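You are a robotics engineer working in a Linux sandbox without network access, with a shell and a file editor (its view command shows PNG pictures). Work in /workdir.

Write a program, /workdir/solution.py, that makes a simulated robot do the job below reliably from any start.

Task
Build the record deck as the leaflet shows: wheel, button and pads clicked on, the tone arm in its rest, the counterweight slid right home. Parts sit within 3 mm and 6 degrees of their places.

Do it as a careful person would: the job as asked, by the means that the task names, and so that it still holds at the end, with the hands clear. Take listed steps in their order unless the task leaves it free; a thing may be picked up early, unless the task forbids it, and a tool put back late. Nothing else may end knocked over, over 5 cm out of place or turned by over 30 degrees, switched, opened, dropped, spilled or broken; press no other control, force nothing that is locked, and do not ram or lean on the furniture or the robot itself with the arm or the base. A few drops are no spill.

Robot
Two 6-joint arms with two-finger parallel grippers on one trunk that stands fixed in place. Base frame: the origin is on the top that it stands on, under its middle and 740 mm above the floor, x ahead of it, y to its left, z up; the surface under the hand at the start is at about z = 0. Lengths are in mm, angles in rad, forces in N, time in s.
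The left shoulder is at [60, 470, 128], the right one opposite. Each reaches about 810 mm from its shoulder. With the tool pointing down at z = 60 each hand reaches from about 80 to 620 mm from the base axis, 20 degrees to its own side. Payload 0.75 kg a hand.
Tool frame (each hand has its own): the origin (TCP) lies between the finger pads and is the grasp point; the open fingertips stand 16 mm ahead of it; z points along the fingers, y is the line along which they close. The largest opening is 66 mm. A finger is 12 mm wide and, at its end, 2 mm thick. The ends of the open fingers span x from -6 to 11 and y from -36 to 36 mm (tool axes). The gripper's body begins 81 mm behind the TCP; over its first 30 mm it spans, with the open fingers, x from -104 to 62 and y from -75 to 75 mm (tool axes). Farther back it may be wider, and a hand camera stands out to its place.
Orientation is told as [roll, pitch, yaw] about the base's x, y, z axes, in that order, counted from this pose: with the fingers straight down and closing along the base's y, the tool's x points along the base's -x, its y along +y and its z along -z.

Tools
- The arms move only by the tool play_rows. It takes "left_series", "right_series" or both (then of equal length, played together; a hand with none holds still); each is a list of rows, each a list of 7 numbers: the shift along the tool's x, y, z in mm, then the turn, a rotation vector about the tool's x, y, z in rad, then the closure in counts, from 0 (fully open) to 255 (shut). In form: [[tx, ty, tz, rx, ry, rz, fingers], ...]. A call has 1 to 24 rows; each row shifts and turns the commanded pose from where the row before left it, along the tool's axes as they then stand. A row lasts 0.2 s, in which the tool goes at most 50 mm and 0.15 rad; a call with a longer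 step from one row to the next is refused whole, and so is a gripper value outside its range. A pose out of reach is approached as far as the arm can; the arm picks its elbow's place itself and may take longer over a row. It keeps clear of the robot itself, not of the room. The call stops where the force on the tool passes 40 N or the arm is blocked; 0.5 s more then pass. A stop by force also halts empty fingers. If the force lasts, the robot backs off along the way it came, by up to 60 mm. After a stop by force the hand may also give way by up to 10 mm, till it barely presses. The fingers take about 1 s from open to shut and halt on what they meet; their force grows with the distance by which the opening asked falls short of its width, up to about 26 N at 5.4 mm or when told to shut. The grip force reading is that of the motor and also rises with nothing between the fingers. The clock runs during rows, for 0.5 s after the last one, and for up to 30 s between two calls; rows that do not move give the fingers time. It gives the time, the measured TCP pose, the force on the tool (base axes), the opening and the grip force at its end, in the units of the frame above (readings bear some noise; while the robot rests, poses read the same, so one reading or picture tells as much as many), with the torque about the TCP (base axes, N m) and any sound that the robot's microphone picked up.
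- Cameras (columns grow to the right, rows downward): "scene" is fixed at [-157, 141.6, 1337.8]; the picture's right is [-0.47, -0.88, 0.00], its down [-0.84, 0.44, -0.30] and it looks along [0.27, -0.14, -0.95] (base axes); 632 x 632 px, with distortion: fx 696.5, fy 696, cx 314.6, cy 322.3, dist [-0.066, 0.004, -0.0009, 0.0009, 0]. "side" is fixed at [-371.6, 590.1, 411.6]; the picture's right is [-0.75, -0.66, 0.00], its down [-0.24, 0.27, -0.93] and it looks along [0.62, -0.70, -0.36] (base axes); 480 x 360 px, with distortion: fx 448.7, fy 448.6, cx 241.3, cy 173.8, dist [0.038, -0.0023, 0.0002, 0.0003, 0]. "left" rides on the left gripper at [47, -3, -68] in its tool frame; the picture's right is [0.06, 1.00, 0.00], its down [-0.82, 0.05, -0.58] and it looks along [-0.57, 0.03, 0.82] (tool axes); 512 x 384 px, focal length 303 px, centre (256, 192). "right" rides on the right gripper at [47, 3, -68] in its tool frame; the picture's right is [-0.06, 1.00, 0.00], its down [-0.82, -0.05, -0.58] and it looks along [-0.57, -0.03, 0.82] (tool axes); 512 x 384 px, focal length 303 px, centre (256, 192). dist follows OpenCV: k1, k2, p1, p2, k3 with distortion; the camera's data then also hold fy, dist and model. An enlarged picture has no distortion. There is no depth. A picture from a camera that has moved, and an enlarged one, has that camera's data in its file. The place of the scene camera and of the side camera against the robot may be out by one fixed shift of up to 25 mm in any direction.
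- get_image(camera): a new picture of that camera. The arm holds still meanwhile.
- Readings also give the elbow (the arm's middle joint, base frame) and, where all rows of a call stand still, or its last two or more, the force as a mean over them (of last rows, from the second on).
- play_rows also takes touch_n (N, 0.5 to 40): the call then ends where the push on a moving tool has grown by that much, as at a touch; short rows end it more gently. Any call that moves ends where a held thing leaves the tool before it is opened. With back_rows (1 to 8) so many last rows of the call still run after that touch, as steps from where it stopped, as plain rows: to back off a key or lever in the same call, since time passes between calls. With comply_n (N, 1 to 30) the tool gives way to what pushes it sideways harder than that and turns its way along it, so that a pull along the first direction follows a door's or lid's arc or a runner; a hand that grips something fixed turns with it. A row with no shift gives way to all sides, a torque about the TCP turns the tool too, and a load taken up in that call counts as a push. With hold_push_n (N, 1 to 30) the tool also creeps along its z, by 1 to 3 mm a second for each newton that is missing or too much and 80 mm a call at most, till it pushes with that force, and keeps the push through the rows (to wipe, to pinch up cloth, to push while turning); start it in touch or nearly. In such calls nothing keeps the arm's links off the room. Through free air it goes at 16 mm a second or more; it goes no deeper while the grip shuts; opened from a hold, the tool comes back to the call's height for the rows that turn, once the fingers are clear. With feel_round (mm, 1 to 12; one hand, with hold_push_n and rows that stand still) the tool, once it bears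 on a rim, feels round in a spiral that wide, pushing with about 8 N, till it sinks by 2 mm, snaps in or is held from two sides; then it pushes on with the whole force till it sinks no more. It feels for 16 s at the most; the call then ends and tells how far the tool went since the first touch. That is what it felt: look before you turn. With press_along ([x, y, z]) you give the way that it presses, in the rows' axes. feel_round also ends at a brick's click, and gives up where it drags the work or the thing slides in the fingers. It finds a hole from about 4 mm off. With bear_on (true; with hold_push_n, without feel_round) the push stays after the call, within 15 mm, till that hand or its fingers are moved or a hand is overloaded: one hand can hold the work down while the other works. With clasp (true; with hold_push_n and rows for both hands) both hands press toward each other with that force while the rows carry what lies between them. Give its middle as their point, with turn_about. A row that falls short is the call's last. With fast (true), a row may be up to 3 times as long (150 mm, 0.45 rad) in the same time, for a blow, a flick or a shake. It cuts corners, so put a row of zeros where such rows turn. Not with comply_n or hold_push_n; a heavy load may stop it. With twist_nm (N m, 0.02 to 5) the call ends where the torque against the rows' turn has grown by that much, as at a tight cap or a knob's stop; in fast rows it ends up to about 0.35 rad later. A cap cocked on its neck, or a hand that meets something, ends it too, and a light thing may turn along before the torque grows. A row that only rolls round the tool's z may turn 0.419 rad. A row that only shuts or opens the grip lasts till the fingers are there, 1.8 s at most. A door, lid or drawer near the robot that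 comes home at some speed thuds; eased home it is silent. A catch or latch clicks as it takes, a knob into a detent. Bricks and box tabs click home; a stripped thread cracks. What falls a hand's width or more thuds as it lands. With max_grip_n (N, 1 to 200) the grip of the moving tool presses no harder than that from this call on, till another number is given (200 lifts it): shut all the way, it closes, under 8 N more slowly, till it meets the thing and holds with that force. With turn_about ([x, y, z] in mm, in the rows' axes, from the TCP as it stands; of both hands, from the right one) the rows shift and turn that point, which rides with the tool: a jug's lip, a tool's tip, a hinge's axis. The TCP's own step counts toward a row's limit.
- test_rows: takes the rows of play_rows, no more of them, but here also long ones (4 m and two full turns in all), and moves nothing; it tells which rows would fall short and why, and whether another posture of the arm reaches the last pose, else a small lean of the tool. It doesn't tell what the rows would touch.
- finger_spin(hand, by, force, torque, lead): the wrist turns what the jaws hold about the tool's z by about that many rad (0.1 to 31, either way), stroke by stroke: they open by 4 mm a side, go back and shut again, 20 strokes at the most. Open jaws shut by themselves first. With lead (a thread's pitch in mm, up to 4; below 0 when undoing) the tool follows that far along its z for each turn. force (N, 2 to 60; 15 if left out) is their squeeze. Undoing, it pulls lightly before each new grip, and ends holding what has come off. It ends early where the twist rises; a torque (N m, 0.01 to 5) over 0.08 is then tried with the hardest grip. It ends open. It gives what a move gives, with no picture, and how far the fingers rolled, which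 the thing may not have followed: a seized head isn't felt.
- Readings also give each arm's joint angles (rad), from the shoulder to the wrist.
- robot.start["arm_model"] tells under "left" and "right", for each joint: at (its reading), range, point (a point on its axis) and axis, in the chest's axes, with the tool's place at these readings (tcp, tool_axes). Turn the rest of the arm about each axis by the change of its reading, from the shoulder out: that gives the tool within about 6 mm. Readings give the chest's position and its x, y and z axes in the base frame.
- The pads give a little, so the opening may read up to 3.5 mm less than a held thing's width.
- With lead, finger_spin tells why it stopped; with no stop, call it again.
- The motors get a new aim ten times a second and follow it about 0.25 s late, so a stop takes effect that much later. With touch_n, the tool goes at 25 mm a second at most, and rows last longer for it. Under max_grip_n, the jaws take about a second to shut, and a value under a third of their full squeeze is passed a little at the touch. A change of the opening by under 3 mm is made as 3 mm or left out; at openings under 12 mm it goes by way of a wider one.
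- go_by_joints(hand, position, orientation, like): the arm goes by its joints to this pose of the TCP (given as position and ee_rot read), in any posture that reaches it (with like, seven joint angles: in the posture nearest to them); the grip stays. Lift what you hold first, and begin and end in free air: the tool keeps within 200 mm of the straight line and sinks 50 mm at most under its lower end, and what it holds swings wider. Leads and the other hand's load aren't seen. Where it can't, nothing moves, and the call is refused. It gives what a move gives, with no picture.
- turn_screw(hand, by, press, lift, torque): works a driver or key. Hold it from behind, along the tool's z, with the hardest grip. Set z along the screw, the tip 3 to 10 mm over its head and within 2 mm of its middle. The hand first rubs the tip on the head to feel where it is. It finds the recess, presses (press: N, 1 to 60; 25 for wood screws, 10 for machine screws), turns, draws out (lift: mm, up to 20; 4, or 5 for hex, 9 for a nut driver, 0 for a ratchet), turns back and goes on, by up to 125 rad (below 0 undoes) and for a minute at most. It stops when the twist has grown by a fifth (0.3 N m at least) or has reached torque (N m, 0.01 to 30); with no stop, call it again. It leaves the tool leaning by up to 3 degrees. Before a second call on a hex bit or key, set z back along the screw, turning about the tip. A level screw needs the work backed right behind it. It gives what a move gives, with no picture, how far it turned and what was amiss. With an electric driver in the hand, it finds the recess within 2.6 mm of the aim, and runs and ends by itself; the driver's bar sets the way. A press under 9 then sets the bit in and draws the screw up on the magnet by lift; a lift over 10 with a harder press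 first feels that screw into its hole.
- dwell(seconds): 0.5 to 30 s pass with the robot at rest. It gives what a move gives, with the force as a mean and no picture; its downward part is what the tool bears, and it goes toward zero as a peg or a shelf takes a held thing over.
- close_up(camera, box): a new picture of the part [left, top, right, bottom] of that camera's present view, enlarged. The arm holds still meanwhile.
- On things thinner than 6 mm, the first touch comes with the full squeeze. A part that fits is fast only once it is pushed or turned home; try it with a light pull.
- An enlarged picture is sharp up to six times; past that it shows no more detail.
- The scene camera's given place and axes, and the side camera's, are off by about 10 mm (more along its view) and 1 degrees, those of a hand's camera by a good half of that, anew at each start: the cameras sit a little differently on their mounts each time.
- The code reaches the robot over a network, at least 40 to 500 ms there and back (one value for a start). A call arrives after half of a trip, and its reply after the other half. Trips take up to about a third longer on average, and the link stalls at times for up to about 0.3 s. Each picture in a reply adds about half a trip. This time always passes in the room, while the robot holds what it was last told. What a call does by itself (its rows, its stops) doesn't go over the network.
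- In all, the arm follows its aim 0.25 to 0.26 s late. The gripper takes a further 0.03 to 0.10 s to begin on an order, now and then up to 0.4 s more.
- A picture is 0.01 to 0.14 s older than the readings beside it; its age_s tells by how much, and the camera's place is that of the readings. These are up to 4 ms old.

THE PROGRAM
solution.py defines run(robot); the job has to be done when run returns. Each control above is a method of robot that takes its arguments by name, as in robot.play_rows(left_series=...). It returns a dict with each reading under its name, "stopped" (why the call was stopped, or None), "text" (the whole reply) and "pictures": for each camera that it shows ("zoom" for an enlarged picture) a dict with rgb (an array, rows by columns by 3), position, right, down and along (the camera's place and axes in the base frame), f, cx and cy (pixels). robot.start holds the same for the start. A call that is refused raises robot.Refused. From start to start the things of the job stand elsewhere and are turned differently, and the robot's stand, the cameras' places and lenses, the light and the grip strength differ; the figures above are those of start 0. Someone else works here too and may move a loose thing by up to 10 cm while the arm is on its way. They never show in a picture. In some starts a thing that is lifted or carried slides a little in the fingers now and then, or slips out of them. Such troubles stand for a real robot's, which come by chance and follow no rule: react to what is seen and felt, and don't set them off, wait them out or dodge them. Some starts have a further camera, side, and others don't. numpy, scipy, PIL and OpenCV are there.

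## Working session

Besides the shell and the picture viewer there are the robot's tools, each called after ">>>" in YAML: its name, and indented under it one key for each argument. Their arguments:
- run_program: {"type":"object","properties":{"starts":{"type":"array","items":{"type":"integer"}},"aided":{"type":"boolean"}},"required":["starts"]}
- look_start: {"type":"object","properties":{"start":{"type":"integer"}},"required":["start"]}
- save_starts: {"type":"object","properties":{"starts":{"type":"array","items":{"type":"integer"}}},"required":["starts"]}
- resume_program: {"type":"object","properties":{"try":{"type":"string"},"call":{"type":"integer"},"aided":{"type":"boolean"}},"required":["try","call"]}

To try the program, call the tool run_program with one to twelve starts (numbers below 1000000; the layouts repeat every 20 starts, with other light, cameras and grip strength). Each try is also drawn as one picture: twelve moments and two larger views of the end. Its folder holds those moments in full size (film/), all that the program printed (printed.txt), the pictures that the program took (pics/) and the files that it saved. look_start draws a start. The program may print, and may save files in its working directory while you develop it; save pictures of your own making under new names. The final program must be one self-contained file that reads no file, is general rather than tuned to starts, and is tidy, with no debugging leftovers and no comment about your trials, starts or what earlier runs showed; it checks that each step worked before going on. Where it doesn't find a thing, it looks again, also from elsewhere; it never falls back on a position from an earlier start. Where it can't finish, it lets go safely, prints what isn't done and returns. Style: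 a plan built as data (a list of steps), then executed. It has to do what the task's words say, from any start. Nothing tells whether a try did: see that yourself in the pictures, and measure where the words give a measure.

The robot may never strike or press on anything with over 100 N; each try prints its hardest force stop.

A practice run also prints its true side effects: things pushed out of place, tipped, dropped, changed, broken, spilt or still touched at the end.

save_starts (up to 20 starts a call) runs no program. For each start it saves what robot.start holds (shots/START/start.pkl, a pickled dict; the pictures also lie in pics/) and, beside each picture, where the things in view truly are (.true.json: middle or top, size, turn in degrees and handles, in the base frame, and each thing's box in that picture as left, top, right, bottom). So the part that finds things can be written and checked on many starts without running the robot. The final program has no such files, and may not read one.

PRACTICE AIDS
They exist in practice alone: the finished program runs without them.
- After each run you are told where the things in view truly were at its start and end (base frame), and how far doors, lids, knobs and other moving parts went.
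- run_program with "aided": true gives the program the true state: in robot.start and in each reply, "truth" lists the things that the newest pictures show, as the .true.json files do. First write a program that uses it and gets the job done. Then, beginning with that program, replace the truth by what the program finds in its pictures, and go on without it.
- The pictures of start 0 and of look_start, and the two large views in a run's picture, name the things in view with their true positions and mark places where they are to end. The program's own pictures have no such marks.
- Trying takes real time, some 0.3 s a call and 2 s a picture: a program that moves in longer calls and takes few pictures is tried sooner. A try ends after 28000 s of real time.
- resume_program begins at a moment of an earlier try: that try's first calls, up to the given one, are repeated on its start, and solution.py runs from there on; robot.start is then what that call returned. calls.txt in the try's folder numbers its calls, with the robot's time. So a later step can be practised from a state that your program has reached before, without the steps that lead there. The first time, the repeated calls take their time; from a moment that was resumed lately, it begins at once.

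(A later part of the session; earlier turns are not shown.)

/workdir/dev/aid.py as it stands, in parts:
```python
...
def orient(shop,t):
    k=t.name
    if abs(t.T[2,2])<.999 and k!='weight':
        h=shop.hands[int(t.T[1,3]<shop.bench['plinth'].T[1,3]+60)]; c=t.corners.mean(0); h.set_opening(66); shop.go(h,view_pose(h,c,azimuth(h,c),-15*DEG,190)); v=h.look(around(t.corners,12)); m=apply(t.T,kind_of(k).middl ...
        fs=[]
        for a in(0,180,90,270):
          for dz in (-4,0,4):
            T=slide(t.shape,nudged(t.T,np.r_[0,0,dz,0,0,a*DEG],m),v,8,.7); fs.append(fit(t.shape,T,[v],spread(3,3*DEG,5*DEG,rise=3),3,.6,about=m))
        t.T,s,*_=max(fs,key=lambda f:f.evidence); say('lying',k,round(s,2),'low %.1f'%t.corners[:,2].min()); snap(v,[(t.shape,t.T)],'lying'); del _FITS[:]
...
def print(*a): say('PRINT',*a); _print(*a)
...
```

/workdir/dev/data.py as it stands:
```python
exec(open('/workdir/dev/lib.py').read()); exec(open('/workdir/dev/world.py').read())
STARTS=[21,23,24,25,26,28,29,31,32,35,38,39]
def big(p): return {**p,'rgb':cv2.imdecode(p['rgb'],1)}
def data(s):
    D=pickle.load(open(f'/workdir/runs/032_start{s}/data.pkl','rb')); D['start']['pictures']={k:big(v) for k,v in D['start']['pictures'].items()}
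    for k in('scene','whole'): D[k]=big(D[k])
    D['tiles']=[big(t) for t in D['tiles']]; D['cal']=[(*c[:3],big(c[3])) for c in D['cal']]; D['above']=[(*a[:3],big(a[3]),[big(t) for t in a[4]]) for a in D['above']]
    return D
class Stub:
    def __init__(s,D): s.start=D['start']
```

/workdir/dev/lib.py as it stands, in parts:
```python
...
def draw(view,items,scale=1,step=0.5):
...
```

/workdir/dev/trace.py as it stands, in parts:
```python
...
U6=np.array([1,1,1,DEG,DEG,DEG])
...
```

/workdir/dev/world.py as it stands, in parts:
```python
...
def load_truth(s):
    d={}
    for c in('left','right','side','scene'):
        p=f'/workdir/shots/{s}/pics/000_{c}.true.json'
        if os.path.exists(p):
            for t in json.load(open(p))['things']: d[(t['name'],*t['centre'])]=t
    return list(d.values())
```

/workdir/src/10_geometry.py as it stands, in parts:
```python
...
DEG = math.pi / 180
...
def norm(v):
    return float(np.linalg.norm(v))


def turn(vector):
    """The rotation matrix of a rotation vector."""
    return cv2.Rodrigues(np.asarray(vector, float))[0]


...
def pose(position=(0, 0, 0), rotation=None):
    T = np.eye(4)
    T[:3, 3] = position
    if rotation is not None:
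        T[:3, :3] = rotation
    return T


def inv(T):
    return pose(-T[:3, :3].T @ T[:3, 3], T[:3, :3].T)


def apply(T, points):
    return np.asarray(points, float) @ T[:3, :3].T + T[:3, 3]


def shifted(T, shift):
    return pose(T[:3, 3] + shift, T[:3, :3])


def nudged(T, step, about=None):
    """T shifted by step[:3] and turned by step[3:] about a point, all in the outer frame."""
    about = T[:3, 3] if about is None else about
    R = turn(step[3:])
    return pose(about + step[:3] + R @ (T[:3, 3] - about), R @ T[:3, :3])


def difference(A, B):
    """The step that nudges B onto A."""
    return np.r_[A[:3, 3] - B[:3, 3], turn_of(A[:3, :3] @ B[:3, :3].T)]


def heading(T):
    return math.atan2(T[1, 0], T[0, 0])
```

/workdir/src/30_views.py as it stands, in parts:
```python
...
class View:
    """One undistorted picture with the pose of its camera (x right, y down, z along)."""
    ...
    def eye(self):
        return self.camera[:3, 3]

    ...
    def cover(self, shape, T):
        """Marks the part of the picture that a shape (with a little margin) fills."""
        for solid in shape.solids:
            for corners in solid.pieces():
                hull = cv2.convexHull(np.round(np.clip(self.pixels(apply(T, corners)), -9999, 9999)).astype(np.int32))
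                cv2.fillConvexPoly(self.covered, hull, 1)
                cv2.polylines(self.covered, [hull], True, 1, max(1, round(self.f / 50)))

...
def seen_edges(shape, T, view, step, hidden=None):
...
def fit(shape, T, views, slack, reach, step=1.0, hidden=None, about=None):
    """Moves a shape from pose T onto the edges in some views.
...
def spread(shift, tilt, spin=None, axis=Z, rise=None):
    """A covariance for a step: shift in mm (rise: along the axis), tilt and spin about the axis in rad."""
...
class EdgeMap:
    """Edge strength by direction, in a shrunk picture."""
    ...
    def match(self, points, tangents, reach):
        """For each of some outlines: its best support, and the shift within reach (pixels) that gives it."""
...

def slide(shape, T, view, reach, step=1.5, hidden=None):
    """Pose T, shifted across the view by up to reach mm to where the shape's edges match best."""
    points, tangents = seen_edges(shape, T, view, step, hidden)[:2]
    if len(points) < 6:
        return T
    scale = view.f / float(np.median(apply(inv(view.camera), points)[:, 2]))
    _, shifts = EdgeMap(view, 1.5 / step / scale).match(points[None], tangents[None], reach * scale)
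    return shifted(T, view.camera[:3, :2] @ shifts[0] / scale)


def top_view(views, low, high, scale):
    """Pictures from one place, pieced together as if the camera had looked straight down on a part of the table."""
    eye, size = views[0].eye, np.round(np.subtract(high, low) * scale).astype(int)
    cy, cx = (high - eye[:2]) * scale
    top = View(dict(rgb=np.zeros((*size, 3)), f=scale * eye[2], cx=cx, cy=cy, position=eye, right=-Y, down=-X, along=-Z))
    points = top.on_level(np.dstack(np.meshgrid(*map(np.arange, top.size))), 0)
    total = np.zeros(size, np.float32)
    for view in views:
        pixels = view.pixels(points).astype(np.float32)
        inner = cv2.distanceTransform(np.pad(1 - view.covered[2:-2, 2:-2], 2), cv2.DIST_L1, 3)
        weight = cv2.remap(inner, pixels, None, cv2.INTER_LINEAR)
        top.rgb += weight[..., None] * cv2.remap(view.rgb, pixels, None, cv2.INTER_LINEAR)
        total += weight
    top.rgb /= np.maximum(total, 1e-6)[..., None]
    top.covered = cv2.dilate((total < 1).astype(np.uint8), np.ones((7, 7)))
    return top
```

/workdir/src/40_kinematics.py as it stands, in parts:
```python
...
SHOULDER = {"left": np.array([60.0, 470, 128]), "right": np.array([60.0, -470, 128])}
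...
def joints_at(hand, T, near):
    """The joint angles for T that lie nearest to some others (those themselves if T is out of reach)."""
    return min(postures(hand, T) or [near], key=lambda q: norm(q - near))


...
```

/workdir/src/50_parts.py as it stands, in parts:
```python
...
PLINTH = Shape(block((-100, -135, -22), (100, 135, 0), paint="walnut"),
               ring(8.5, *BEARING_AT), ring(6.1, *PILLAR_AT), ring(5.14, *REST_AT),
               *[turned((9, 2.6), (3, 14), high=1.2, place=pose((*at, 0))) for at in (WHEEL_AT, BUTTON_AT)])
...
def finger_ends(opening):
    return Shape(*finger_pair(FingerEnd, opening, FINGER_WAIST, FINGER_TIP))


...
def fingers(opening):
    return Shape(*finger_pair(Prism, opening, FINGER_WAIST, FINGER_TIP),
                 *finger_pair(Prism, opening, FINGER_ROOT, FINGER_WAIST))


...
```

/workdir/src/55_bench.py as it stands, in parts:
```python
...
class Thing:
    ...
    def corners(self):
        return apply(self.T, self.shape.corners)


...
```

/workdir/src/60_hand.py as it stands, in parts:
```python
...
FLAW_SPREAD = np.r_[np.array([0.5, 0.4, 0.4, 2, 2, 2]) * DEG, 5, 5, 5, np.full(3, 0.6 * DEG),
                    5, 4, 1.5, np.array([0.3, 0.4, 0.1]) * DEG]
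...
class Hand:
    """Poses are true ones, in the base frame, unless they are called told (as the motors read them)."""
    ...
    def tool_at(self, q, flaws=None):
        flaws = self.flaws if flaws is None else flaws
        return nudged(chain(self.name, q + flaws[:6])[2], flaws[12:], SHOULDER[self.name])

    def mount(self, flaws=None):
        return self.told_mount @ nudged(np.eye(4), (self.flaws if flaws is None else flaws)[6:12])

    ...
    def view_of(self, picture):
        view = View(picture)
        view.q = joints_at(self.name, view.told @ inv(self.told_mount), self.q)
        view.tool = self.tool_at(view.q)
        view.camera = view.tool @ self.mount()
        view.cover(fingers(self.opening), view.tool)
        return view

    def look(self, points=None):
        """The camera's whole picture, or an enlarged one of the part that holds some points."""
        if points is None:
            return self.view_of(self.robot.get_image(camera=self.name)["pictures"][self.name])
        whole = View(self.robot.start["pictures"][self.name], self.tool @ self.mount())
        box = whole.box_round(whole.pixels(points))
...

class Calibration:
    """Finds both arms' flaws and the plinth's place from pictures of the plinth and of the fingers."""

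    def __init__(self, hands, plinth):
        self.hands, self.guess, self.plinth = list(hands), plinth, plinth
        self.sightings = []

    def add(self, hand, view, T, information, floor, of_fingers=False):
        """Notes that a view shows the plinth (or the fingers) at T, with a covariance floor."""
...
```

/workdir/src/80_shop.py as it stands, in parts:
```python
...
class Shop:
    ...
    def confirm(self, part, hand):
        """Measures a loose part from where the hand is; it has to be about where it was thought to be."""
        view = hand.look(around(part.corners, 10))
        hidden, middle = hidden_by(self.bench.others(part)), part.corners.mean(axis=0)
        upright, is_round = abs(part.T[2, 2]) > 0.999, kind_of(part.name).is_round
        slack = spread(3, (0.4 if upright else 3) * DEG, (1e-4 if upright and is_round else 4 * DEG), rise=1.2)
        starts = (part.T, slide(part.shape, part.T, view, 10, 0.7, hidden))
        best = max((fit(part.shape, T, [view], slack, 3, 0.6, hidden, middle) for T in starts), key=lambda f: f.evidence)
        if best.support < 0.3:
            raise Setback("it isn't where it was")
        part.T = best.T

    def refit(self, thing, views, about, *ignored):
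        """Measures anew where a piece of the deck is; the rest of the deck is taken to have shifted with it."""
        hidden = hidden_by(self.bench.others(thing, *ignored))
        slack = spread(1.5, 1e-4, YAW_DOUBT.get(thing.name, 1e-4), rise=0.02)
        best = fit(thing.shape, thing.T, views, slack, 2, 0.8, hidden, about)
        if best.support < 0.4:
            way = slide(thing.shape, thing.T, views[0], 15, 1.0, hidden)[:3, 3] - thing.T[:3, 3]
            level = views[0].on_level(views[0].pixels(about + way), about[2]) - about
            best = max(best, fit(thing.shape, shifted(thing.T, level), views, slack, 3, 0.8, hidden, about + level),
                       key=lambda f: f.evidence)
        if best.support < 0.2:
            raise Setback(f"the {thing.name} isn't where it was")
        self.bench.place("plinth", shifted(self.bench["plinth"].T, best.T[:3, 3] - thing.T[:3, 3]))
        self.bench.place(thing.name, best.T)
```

View /workdir/tmp/m.png

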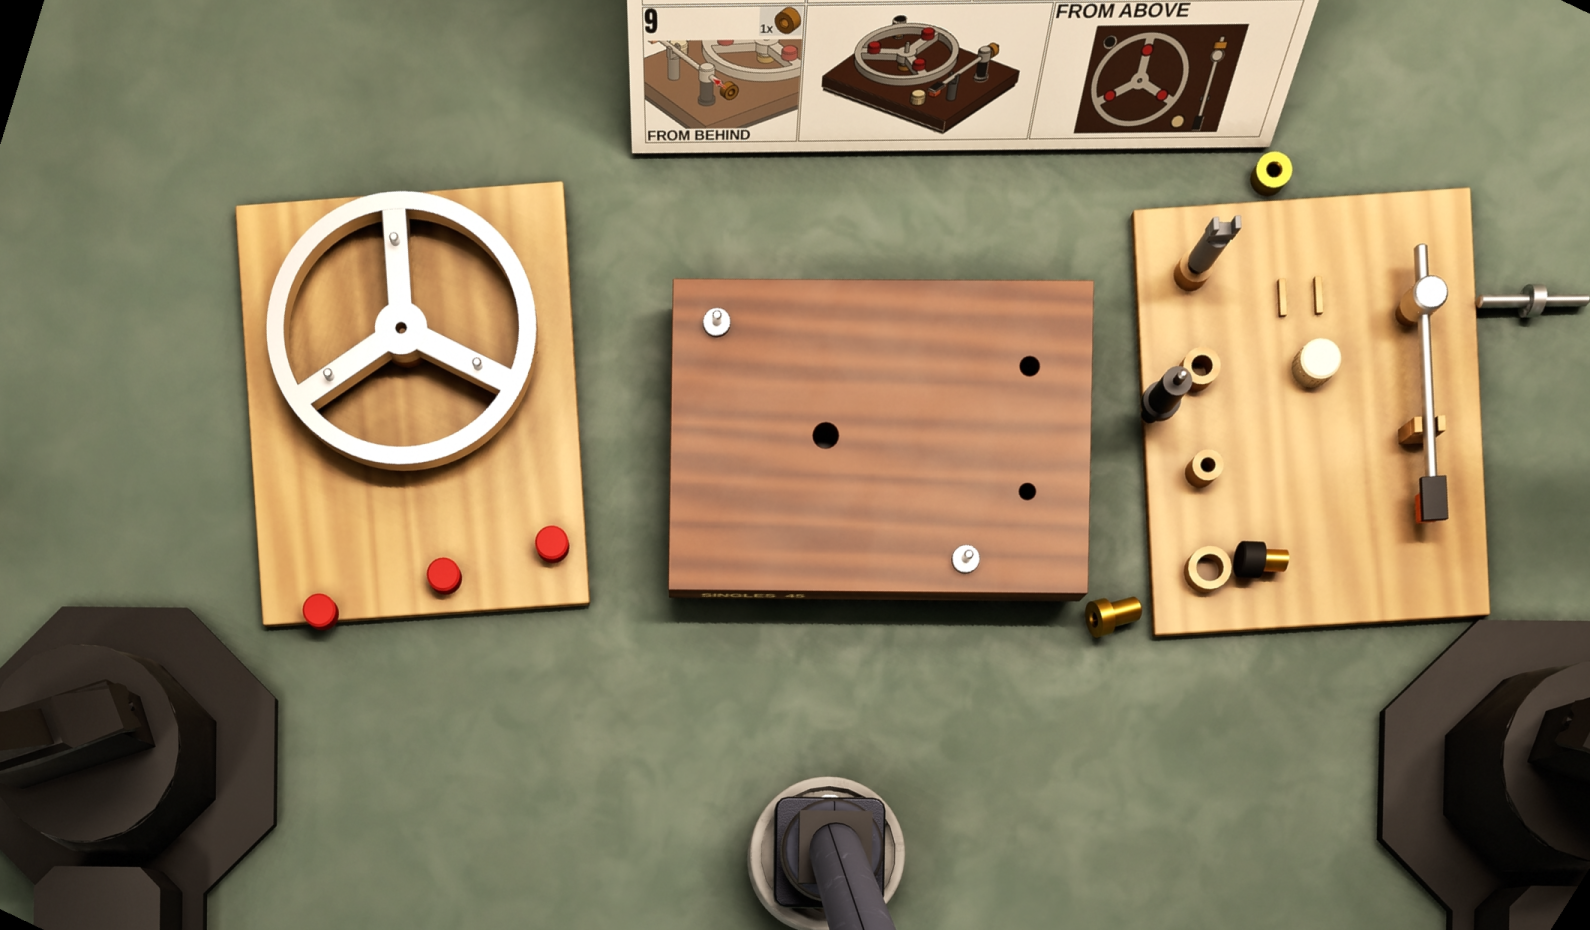

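```bash
cd /workdir; python3 - <<'E'
def sub(path,old,new,count=1):
    s=open(path).read(); assert s.count(old)>=1,(path,old); open(path,'w').write(s.replace(old,new,count))
p='src/30_views.py'
s=open(p).read()
a=s.index('def slide('); b=s.index('def top_view(')
s=s[:a]+'''def outlines(shape, poses, view, step, hidden=None):
    """The points and the tangents of a shape's seen edges at some poses, equally many for each."""
    edges = [seen_edges(shape, T, view, step, hidden)[:2] for T in poses]
    count = max(6, max(len(points) for points, _ in edges))
    return np.stack([np.array(edge)[:, np.arange(count) * len(edge[0]) // count] if len(edge[0])
                     else np.broadcast_to(view.eye, (2, count, 3)) for edge in edges], axis=1)


def slide(shape, poses, view, reach, step=1.5, hidden=None):
    """The best of some poses, once each is shifted across the view by up to reach mm to where the edges match."""
    scale = view.f / apply(inv(view.camera), apply(poses[0], shape.corners.mean(axis=0)))[2]
    supports, shifts = EdgeMap(view, 1.5 / step / scale).match(*outlines(shape, poses, view, step, hidden), reach * scale)
    return shifted(poses[supports.argmax()], view.camera[:3, :2] @ shifts[supports.argmax()] / scale)


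'''+s[b:]
open(p,'w').write(s)
sub('src/80_shop.py','slide(part.shape, part.T, view','slide(part.shape, [part.T], view')
sub('src/80_shop.py','slide(thing.shape, thing.T, views','slide(thing.shape, [thing.T], views')
sub('dev/aid.py','slide(t.shape,nudged(t.T,np.r_[0,0,dz,0,0,a*DEG],m),v','slide(t.shape,[nudged(t.T,np.r_[0,0,dz,0,0,a*DEG],m)],v')
p='src/60_hand.py'
sub(p,'''        view.q = joints_at(self.name, view.told @ inv(self.told_mount), self.q)
        view.tool = self.tool_at(view.q)
        view.camera = view.tool @ self.mount()
        view.cover(fingers(self.opening), view.tool)
        return view
''','''        view.q = joints_at(self.name, view.told @ inv(self.told_mount), self.q)
        return self.orient(view)

    def orient(self, view):
        """Sets a view's camera, and marks the fingers in it, by the flaws as they are now known."""
        view.tool = self.tool_at(view.q)
        view.camera = view.tool @ self.mount()
        view.covered[:] = 0
        view.cover(fingers(self.opening), view.tool)
        return view
''')
s=open(p).read()
a=s.index('class Calibration')
open(p,'w').write(s[:a].rstrip()+'\n')
open('src/65_calibration.py','w').write('''# ---------------------------------------------------------------- measuring the arms' flaws

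class Calibration:
    """Finds both arms' flaws and the plinth's place from pictures of the plinth and of the fingers."""

    def __init__(self, hands, plinth):
        self.hands, self.guess, self.plinth = hands, plinth, plinth
        self.views, self.sightings = [], {}

    def note(self, hand, view, found, floor, of_fingers):
        """Keeps a fit to the plinth (or the fingers) in a view, with a floor for its covariance."""
        self.sightings.pop((view, of_fingers), None)
        if found.support > 0.3:
            covariance = np.linalg.inv(found.information + 1e-6 * np.eye(6)) + floor
            whitening = np.linalg.cholesky(np.linalg.inv(covariance)).T
            self.sightings[view, of_fingers] = (hand, inv(view.camera), found.T, whitening)

    def sight_fingers(self, hand, view):
        ends = finger_ends(hand.opening)
        hand.orient(view).covered[:] = 0
        starts = [slide(ends, [shifted(view.tool, view.camera[:3, 2] * depth)], view, 10, 0.7) for depth in (-6, 0, 6)]
        best = max((fit(ends, T, [view], spread(4, 0.015), 2.5, 0.5) for T in starts), key=lambda f: f.support)
        self.note(hand, view, best, spread(0.2, 1.5 * DEG), True)

    def sight_plinth(self, hand, view, reach):
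        along = hand.orient(view).camera[:3, 2]
        rolls = [nudged(self.plinth, np.r_[0, 0, 0, along * angle * DEG], view.eye) for angle in range(-8, 9, 2)]
        starts = [slide(PLINTH, rolls, view, reach, 3)] + [self.plinth] * (reach < 30)
        rough = [fit(PLINTH, T, [view], spread(15, 0.06), 10, 2).T for T in starts]
        best = max((fit(PLINTH, T, [view], spread(15, 0.06), 1.5, 1) for T in rough), key=lambda f: f.evidence)
        self.note(hand, view, best, spread(0.15, 0.04 * DEG), False)

    def unpack(self, x):
        flaws = dict(zip(self.hands, x[3:].reshape(len(self.hands), -1) * FLAW_SPREAD))
        return flaws, nudged(self.guess, np.r_[30 * x[:2], 0, 0, 0, 2 * DEG * x[2]])

    def misfits(self, x):
        flaws, plinth = self.unpack(x)
        found = []
        for (view, of_fingers), (hand, to_camera, T, whitening) in self.sightings.items():
            seen = inv(hand.mount(flaws[hand]))
            if not of_fingers:
                seen = seen @ inv(hand.tool_at(view.q, flaws[hand])) @ plinth
            found.append(whitening @ difference(inv(to_camera) @ seen, T))
        return np.reshape(found, (-1, 6))

    def solve(self):
        """Gives the misfit of each sighting."""
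        x = np.zeros(3 + len(self.hands) * len(FLAW_SPREAD))
        for tolerance in (1e6, 3000, 300, 100, 30, 12):
            misfits = self.misfits(x)
            trust = np.repeat(1 / (1 + (misfits ** 2).sum(axis=1) / tolerance), 6)
            J = np.array([(self.misfits(x + 1e-4 * e) - misfits).ravel() / 1e-4 for e in np.eye(len(x))]).T
            x -= np.linalg.solve(J.T @ (J * trust[:, None]) + np.eye(len(x)), J.T @ (trust * misfits.ravel()) + x)
        flaws, self.plinth = self.unpack(x)
        for hand in self.hands:
            hand.flaws = flaws[hand]
        return np.linalg.norm(self.misfits(x), axis=1)

    def work_out(self):
        """Fits all views, roughly first and then from what that gave; gives the hands that need more views."""
        for hand, view in self.views[::2]:
            self.sight_fingers(hand, view)
        for reach in (70, 25, 10):
            self.solve()
            for hand, view in self.views:
                self.sight_plinth(hand, view, reach)
        good = collections.Counter((self.sightings[key][0], key[1]) for key, misfit in zip(self.sightings, self.solve()) if misfit < 4)
        return [hand for hand in self.hands if good[hand, False] < 5 or good[hand, True] < 1]
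''')
E
cat > dev/cal2.py <<'E'
exec(open('/workdir/dev/data.py').read())
np.set_printoptions(precision=1)
for s in map(int,sys.argv[1:]):
    D=data(s); hands=[Hand(Stub(D),n) for n in SHOULDER]; H={h.name:h for h in hands}
    p=[t for t in D['truth'] if 'plinth' in t['name']][0]['centre']; rng=np.random.default_rng(s)
    cal=Calibration(hands,pose((p[0]+25*rng.choice([-1,1]),p[1]+25*rng.choice([-1,1]),38),turn(Z*1.5*DEG)))
    for n,q,op,pic in D['cal']: h=H[n]; h.q=q; h.opening=op; cal.views.append((h,h.view_of(pic)))
    t0=time.time(); bad=cal.work_out(); m=cal.solve()
    print(s,'%.0fs'%(time.time()-t0),[h.name for h in bad],cal.plinth[:2,3]-p[:2],'%.2f'%(heading(cal.plinth)/DEG),m,flush=True)
    pickle.dump(([h.flaws for h in hands],cal.plinth),open(f'tmp/cal{s}.pkl','wb'))
E
(OMP_NUM_THREADS=1 python3 dev/cal2.py 21 23 24 25 26 28 > tmp/p1.txt 2>&1 &  OMP_NUM_THREADS=1 python3 dev/cal2.py 29 31 32 35 38 39 > tmp/p2.txt 2>&1; wait); cat tmp/p1.txt tmp/p2.txt
```

```text
Traceback (most recent call last):
  File "/workdir/dev/cal2.py", line 5, in <module>
    p=[t for t in D['truth'] if 'plinth' in t['name']][0]['centre']; rng=np.random.default_rng(s)
      ~~~~~~~~~~~~~~~~~~~~~~~~~~~~~~~~~~~~~~~~~~~~~~~~^^^
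IndexError: list index out of range
Traceback (most recent call last):
  File "/workdir/dev/cal2.py", line 5, in <module>
    p=[t for t in D['truth'] if 'plinth' in t['name']][0]['centre']; rng=np.random.default_rng(s)
      ~~~~~~~~~~~~~~~~~~~~~~~~~~~~~~~~~~~~~~~~~~~~~~~~^^^
IndexError: list index out of range
```

```bash
cd /workdir; python3 - <<'E'
exec(open('/workdir/dev/data.py').read())
for s in STARTS[:3]:
    D=data(s); print(s,len(D['truth']),len(D['truth_end']),[t['name'] for t in D['start'].get('truth',[])][:20]); print([t['centre'] for t in D['start']['truth'] if 'plinth' in t['name']],[t['centre'] for t in load_truth(s%20) if 'plinth' in t['name']],[t['centre'] for t in D['start']['truth'] if 'wheel' in t['name']],[t['centre'] for t in load_truth(s%20) if 'wheel' in t['name']])
E
```

```text
21 14 14 ['brass bearing', 'platter spindle', 'spoked platter', 'arm pillar', 'arm rest', 'silver tone arm', 'counterweight', 'drive wheel', 'cream start button', 'red record pad', 'red record pad', 'red record pad', 'record deck plinth', 'parts board', 'leaflet', 'parts board']
[[320.0, 20.0, 26.0]] [[320.0, 20.0, 26.0]] [[246.0, -287.0, 19.0]] [[246.0, -287.0, 19.0]]
23 14 14 ['brass bearing', 'platter spindle', 'spoked platter', 'arm pillar', 'arm rest', 'silver tone arm', 'counterweight', 'drive wheel', 'cream start button', 'red record pad', 'red record pad', 'red record pad', 'record deck plinth', 'parts board', 'leaflet', 'parts board']
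[[270.0, -30.0, 26.0]] [[270.0, -30.0, 26.0]] [[151.0, -298.0, 14.0]] [[151.0, -297.0, 14.0]]
24 14 14 ['brass bearing', 'platter spindle', 'spoked platter', 'arm pillar', 'arm rest', 'silver tone arm', 'counterweight', 'drive wheel', 'cream start button', 'red record pad', 'red record pad', 'red record pad', 'record deck plinth', 'leaflet', 'parts board', 'parts board']
[[270.0, -30.0, 26.0]] [[270.0, -30.0, 26.0]] [[197.0, -282.0, 19.0]] [[197.0, -282.0, 19.0]]
```

```bash
cd /workdir; sed -i "s/for t in D\['truth'\] if/for t in D['start']['truth'] if/" dev/cal2.py; (OMP_NUM_THREADS=1 python3 dev/cal2.py 21 23 24 25 26 28 > tmp/p1.txt 2>&1 &  OMP_NUM_THREADS=1 python3 dev/cal2.py 29 31 32 35 38 39 > tmp/p2.txt 2>&1; wait); cat tmp/p1.txt tmp/p2.txt
```

```text
21 13s [] [-1.4 -0.3] -0.22 [0.4 0.4 0.2 0.6 0.5 0.6 0.9 2.  1.9 0.9 2.  1.3 0.8 0.7 0.4 1.5 1.  1.2]
23 14s [] [ 2.3 -1.8] -0.25 [0.6 0.7 0.7 0.5 0.5 0.4 1.2 1.1 0.8 1.3 1.5 0.6 1.9 0.8 1.7 0.9 0.9 1.4]
24 14s [] [-4.9  0.1] 0.49 [0.6 0.5 0.6 0.6 0.4 0.5 2.2 1.3 1.6 1.5 2.5 1.1 1.2 1.3 0.4 1.6 0.9 1.9]
25 14s [] [-5.3  4.1] 0.36 [0.5 0.5 0.5 0.6 0.5 0.5 4.  1.4 1.8 1.5 1.1 1.7 1.7 2.3 0.7 1.  1.3 1. ]
26 13s [] [-0.4  2.7] 0.42 [0.5 0.4 0.3 0.7 0.6 0.7 1.1 1.1 1.6 1.2 1.9 1.8 1.9 1.1 1.6 1.2 1.1 1. ]
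28 13s [] [2.7 4.5] 0.85 [ 0.8  0.9  0.9  0.9  0.8 36.4  1.3  1.3  2.7  2.4  2.1  2.9  1.9  2.9  0.8  2.2  1.2  3.3]
29 13s [] [-4.2 -0.1] -0.05 [ 6.9 11.   3.4  0.6  0.6  0.7  2.   1.3  1.2  2.4  2.5  1.   1.   1.1  0.6  0.9  1.5  0.9]
31 14s [] [ 5.7 -1.9] -0.02 [35.6  0.7  0.5 21.   3.5 14.5  0.7  1.1  1.2  0.6  1.6  1.8  1.6  2.9  3.6  5.6  3.4  2.8]
32 14s [] [ 0.3 -4.9] -0.51 [0.5 0.5 0.5 1.1 1.2 1.1 0.6 0.9 1.9 1.1 1.6 0.8 1.1 0.6 1.2 0.8 0.2 1.5]
35 13s ['right'] [ 9.  -0.4] 1.17 [ 0.8  0.7  0.7  1.   1.1 68.9  1.2  1.8  1.3  0.9  1.8  2.8 59.3 20.2 31.7 27.1  3.7]
38 12s [] [ 1.4 -3.9] -0.60 [1.1 0.8 0.8 0.7 0.6 0.7 1.3 1.2 2.3 1.5 0.9 2.  0.8 1.2 1.3 1.  0.9 1.1]
39 12s [] [-2.8  3.7] 0.50 [ 0.6  0.5  0.4  1.   1.   1.  10.4  0.8  1.9  2.2  1.2  1.3  2.   0.7  1.5  1.6  1.2  0.9]
```

```bash
cd /workdir; cat > tmp/t.py <<'E'
exec(open('/workdir/dev/data.py').read())
np.set_printoptions(precision=1)
ims=[]
for s,name in((35,'right'),(31,'right')):
    D=data(s); hands=[Hand(Stub(D),n) for n in SHOULDER]; H={h.name:h for h in hands}
    p=[t for t in D['start']['truth'] if 'plinth' in t['name']][0]['centre']; rng=np.random.default_rng(s)
    cal=Calibration(hands,pose((p[0]+25*rng.choice([-1,1]),p[1]+25*rng.choice([-1,1]),38),turn(Z*1.5*DEG)))
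    for n,q,op,pic in D['cal']: h=H[n]; h.q=q; h.opening=op; cal.views.append((h,h.view_of(pic)))
    cal.work_out()
    for h,v in cal.views:
        if h.name==name:
            it=[]; v.covered[:]=0
            for f in(False,True):
                if (v,f) in cal.sightings:
                    _,tc,T,_=cal.sightings[v,f]; it.append((finger_ends(66) if f else PLINTH,v.camera@tc@T))
            v.rgb=255*(v.rgb/255)**.7
            ims.append(draw(v,it))
    print(s,H[name].flaws/FLAW_SPREAD)
cv2.imwrite('tmp/m.png',np.vstack([np.hstack(ims[k:k+3]) for k in range(0,12,3)]))
E
python3 tmp/t.py
```

```text
35 [-2.8 -1.5 -1.6  1.6 -0.7 -0.3 -0.1 -0.4  1.6 -0.6  2.5  1.6  0.9  1.3  1.   1.2 -0.5 -0.6]
31 [-0.3  0.7 -1.4 -1.   0.3 -1.  -0.3  1.   2.1 -0.8 -0.3 -0.5  0.1  0.5 -2.6 -0.8  0.9 -0.1]
```

View /workdir/tmp/m.png

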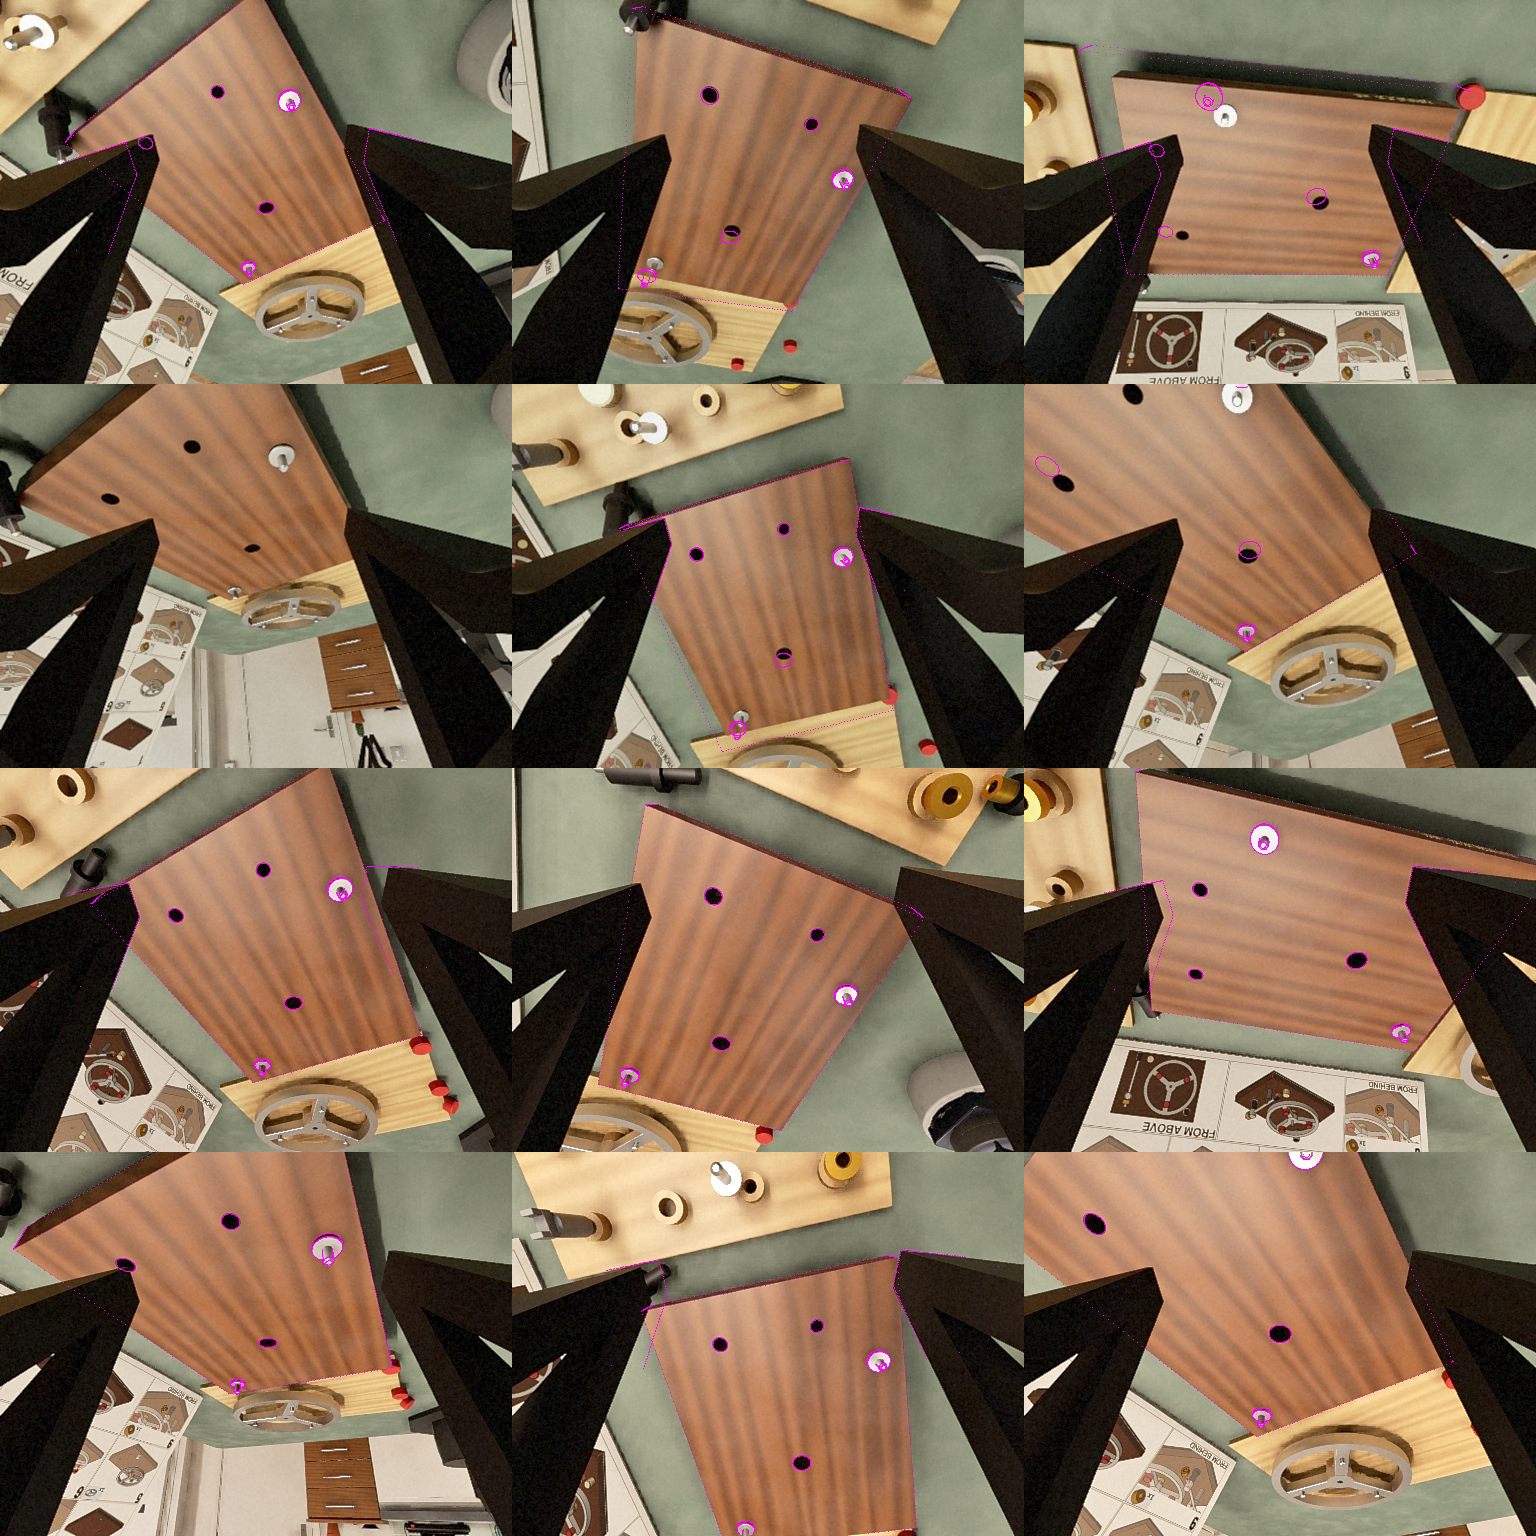

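```bash
cd /workdir; python3 - <<'E'
p='src/65_calibration.py'
s=open(p).read()
a=s.index('    def sight_fingers'); b=s.index('    def sight_plinth')
s=s[:a]+'''    def sight_fingers(self, hand):
        """Fits the fingers to what is dark in all of a hand's views."""
        views = [view for owner, view in self.views if owner is hand]
        light = np.max([view.rgb for view in views], axis=(0, 3))
        shadow = View(hand.robot.start["pictures"][hand.name], hand.mount())
        shadow.rgb = np.dstack([200 * np.clip(light / np.median(light), 0.2, 0.8)] * 3)
        ends, along = finger_ends(hand.opening), shadow.camera[:3, 2]
        starts = [slide(ends, [pose(along * depth)], shadow, 14, 0.7) for depth in range(-15, 16, 3)]
        best = max((fit(ends, T, [shadow], spread(4, 0.015), 2.5, 0.5) for T in starts), key=lambda f: f.support)
        self.note(hand, shadow, best, spread(0.15, 1.0 * DEG), True)

'''+s[b:]
s=s.replace('''        rolls = [nudged(self.plinth, np.r_[0, 0, 0, along * angle * DEG], view.eye) for angle in range(-8, 9, 2)]
''','''        rolls = [nudged(self.plinth, np.r_[along * depth, along * angle * DEG], view.eye)
                 for angle in range(-8, 9, 2) for depth in (0, -15, 15)]
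''')
s=s.replace('''        for hand, view in self.views[::2]:
            self.sight_fingers(hand, view)
''','''        for hand in self.hands:
            self.sight_fingers(hand)
''')
s=s.replace("if found.support > 0.3:","if found.support > 0.25:")
open(p,'w').write(s)
E
sed -i "s/m,flush=True/m,[round(float(x),2) for x in SUP[:2]],flush=True/; s/^for s in map/SUP=[]; _n=Calibration.note\ndef note(s,h,v,f,*a): SUP.append(f.support); _n(s,h,v,f,*a)\nCalibration.note=note\nfor s in map/; s/    D=data(s);/    del SUP[:]; D=data(s);/" dev/cal2.py
(OMP_NUM_THREADS=1 python3 dev/cal2.py 21 23 24 25 26 28 > tmp/p1.txt 2>&1 &  OMP_NUM_THREADS=1 python3 dev/cal2.py 29 31 32 35 38 39 > tmp/p2.txt 2>&1; wait); cat tmp/p1.txt tmp/p2.txt
```

```text
21 18s [] [-1.6 -0.3] -0.23 [0.4 0.9 0.7 1.8 2.  0.8 1.7 1.2 0.7 0.7 0.4 1.5 1.  1.3] [0.85, 0.73]
23 16s [] [ 2.2 -1.8] -0.27 [1.3 0.8 1.1 0.8 0.6 1.1 1.2 0.6 1.9 0.9 1.7 1.  0.9 1.4] [0.83, 0.83]
24 17s [] [-4.9  0.1] 0.51 [0.8 0.9 2.1 1.3 1.6 1.5 2.3 1.1 1.2 1.2 0.5 1.5 1.  1.8] [0.77, 0.76]
25 19s [] [-5.4  4.1] 0.37 [1.  1.2 4.  1.3 1.7 1.4 1.  1.7 1.6 2.  0.6 1.  1.3 1. ] [0.82, 0.77]
26 19s [] [-0.5  2.7] 0.41 [0.8 1.  1.1 1.1 1.5 1.2 1.8 1.9 1.8 1.  1.4 1.1 1.2 0.9] [0.87, 0.83]
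28 18s [] [2.7 4.5] 0.85 [1.9 1.2 1.3 1.1 2.6 2.2 1.9 2.9 1.9 2.9 0.9 2.2 1.2 3.2] [0.81, 0.73]
29 19s [] [-5.6 -0. ] 0.07 [2.6 1.1 1.  0.9 1.4 1.1 1.4 1.3 1.  1.  0.7 0.8 1.7 0.9] [0.7, 0.75]
31 16s [] [ 2.7 -2.3] -0.32 [0.8 2.3 0.7 1.  1.2 0.5 1.6 1.8 0.5 0.7 0.9 0.4 0.5 1. ] [0.85, 0.55]
32 17s [] [ 0. -5.] -0.53 [1.  1.4 0.6 0.9 1.9 1.  1.5 0.8 1.1 0.7 1.1 1.  0.7 1.5] [0.84, 0.63]
35 20s [] [10.4  3.8] 0.79 [1.6 0.9 1.1 1.7 1.2 0.7 1.3 2.1 2.7 2.8 1.7 2.7 1.8 2.6] [0.86, 0.82]
38 19s [] [ 1.  -3.8] -0.58 [1.8 1.1 1.1 1.  2.3 2.  0.9 2.1 0.8 1.1 1.2 0.9 0.8 1. ] [0.7, 0.83]
39 18s [] [-3.1  3.7] 0.51 [ 0.9  1.6 10.3  0.8  1.8  2.1  1.3  1.3  1.9  0.7  1.5  1.4  1.2  0.9] [0.79, 0.75]
```

```bash
cd /workdir; cat > tmp/t.py <<'E'
exec(open('/workdir/dev/data.py').read())
ims=[]
for s in(31,32,29):
    D=data(s); hands=[Hand(Stub(D),n) for n in SHOULDER]; H={h.name:h for h in hands}
    cal=Calibration(hands,np.eye(4))
    for n,q,op,pic in D['cal']: h=H[n]; h.q=q; h.opening=op; cal.views.append((h,h.view_of(pic)))
    for h in hands: cal.sight_fingers(h)
    for (v,f),(h,_,T,_) in cal.sightings.items():
        ims.append(draw(v,[(finger_ends(66),T)],2)[130:560]); print(s,h.name,difference(T,np.eye(4))/U6)
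cv2.imwrite('tmp/m.png',cv2.resize(np.vstack([np.hstack(ims[k:k+2]) for k in range(0,6,2)]),None,fx=.75,fy=.75,interpolation=cv2.INTER_AREA))
E
python3 tmp/t.py
```

```text
31 left [-6.149 -1.234  7.869  0.423 -0.77   0.657]
31 right [11.503  1.335 -9.188  0.677  2.434 -0.117]
32 left [ 2.601 -0.542 -0.715  0.178  0.835  0.069]
32 right [ 7.414 -0.877 -6.276  0.596  0.669 -0.071]
29 left [ 7.772  1.542 -9.687  0.541  1.081  0.566]
29 right [ 1.264 -4.653  4.491 -0.094  0.414 -1.277]
```

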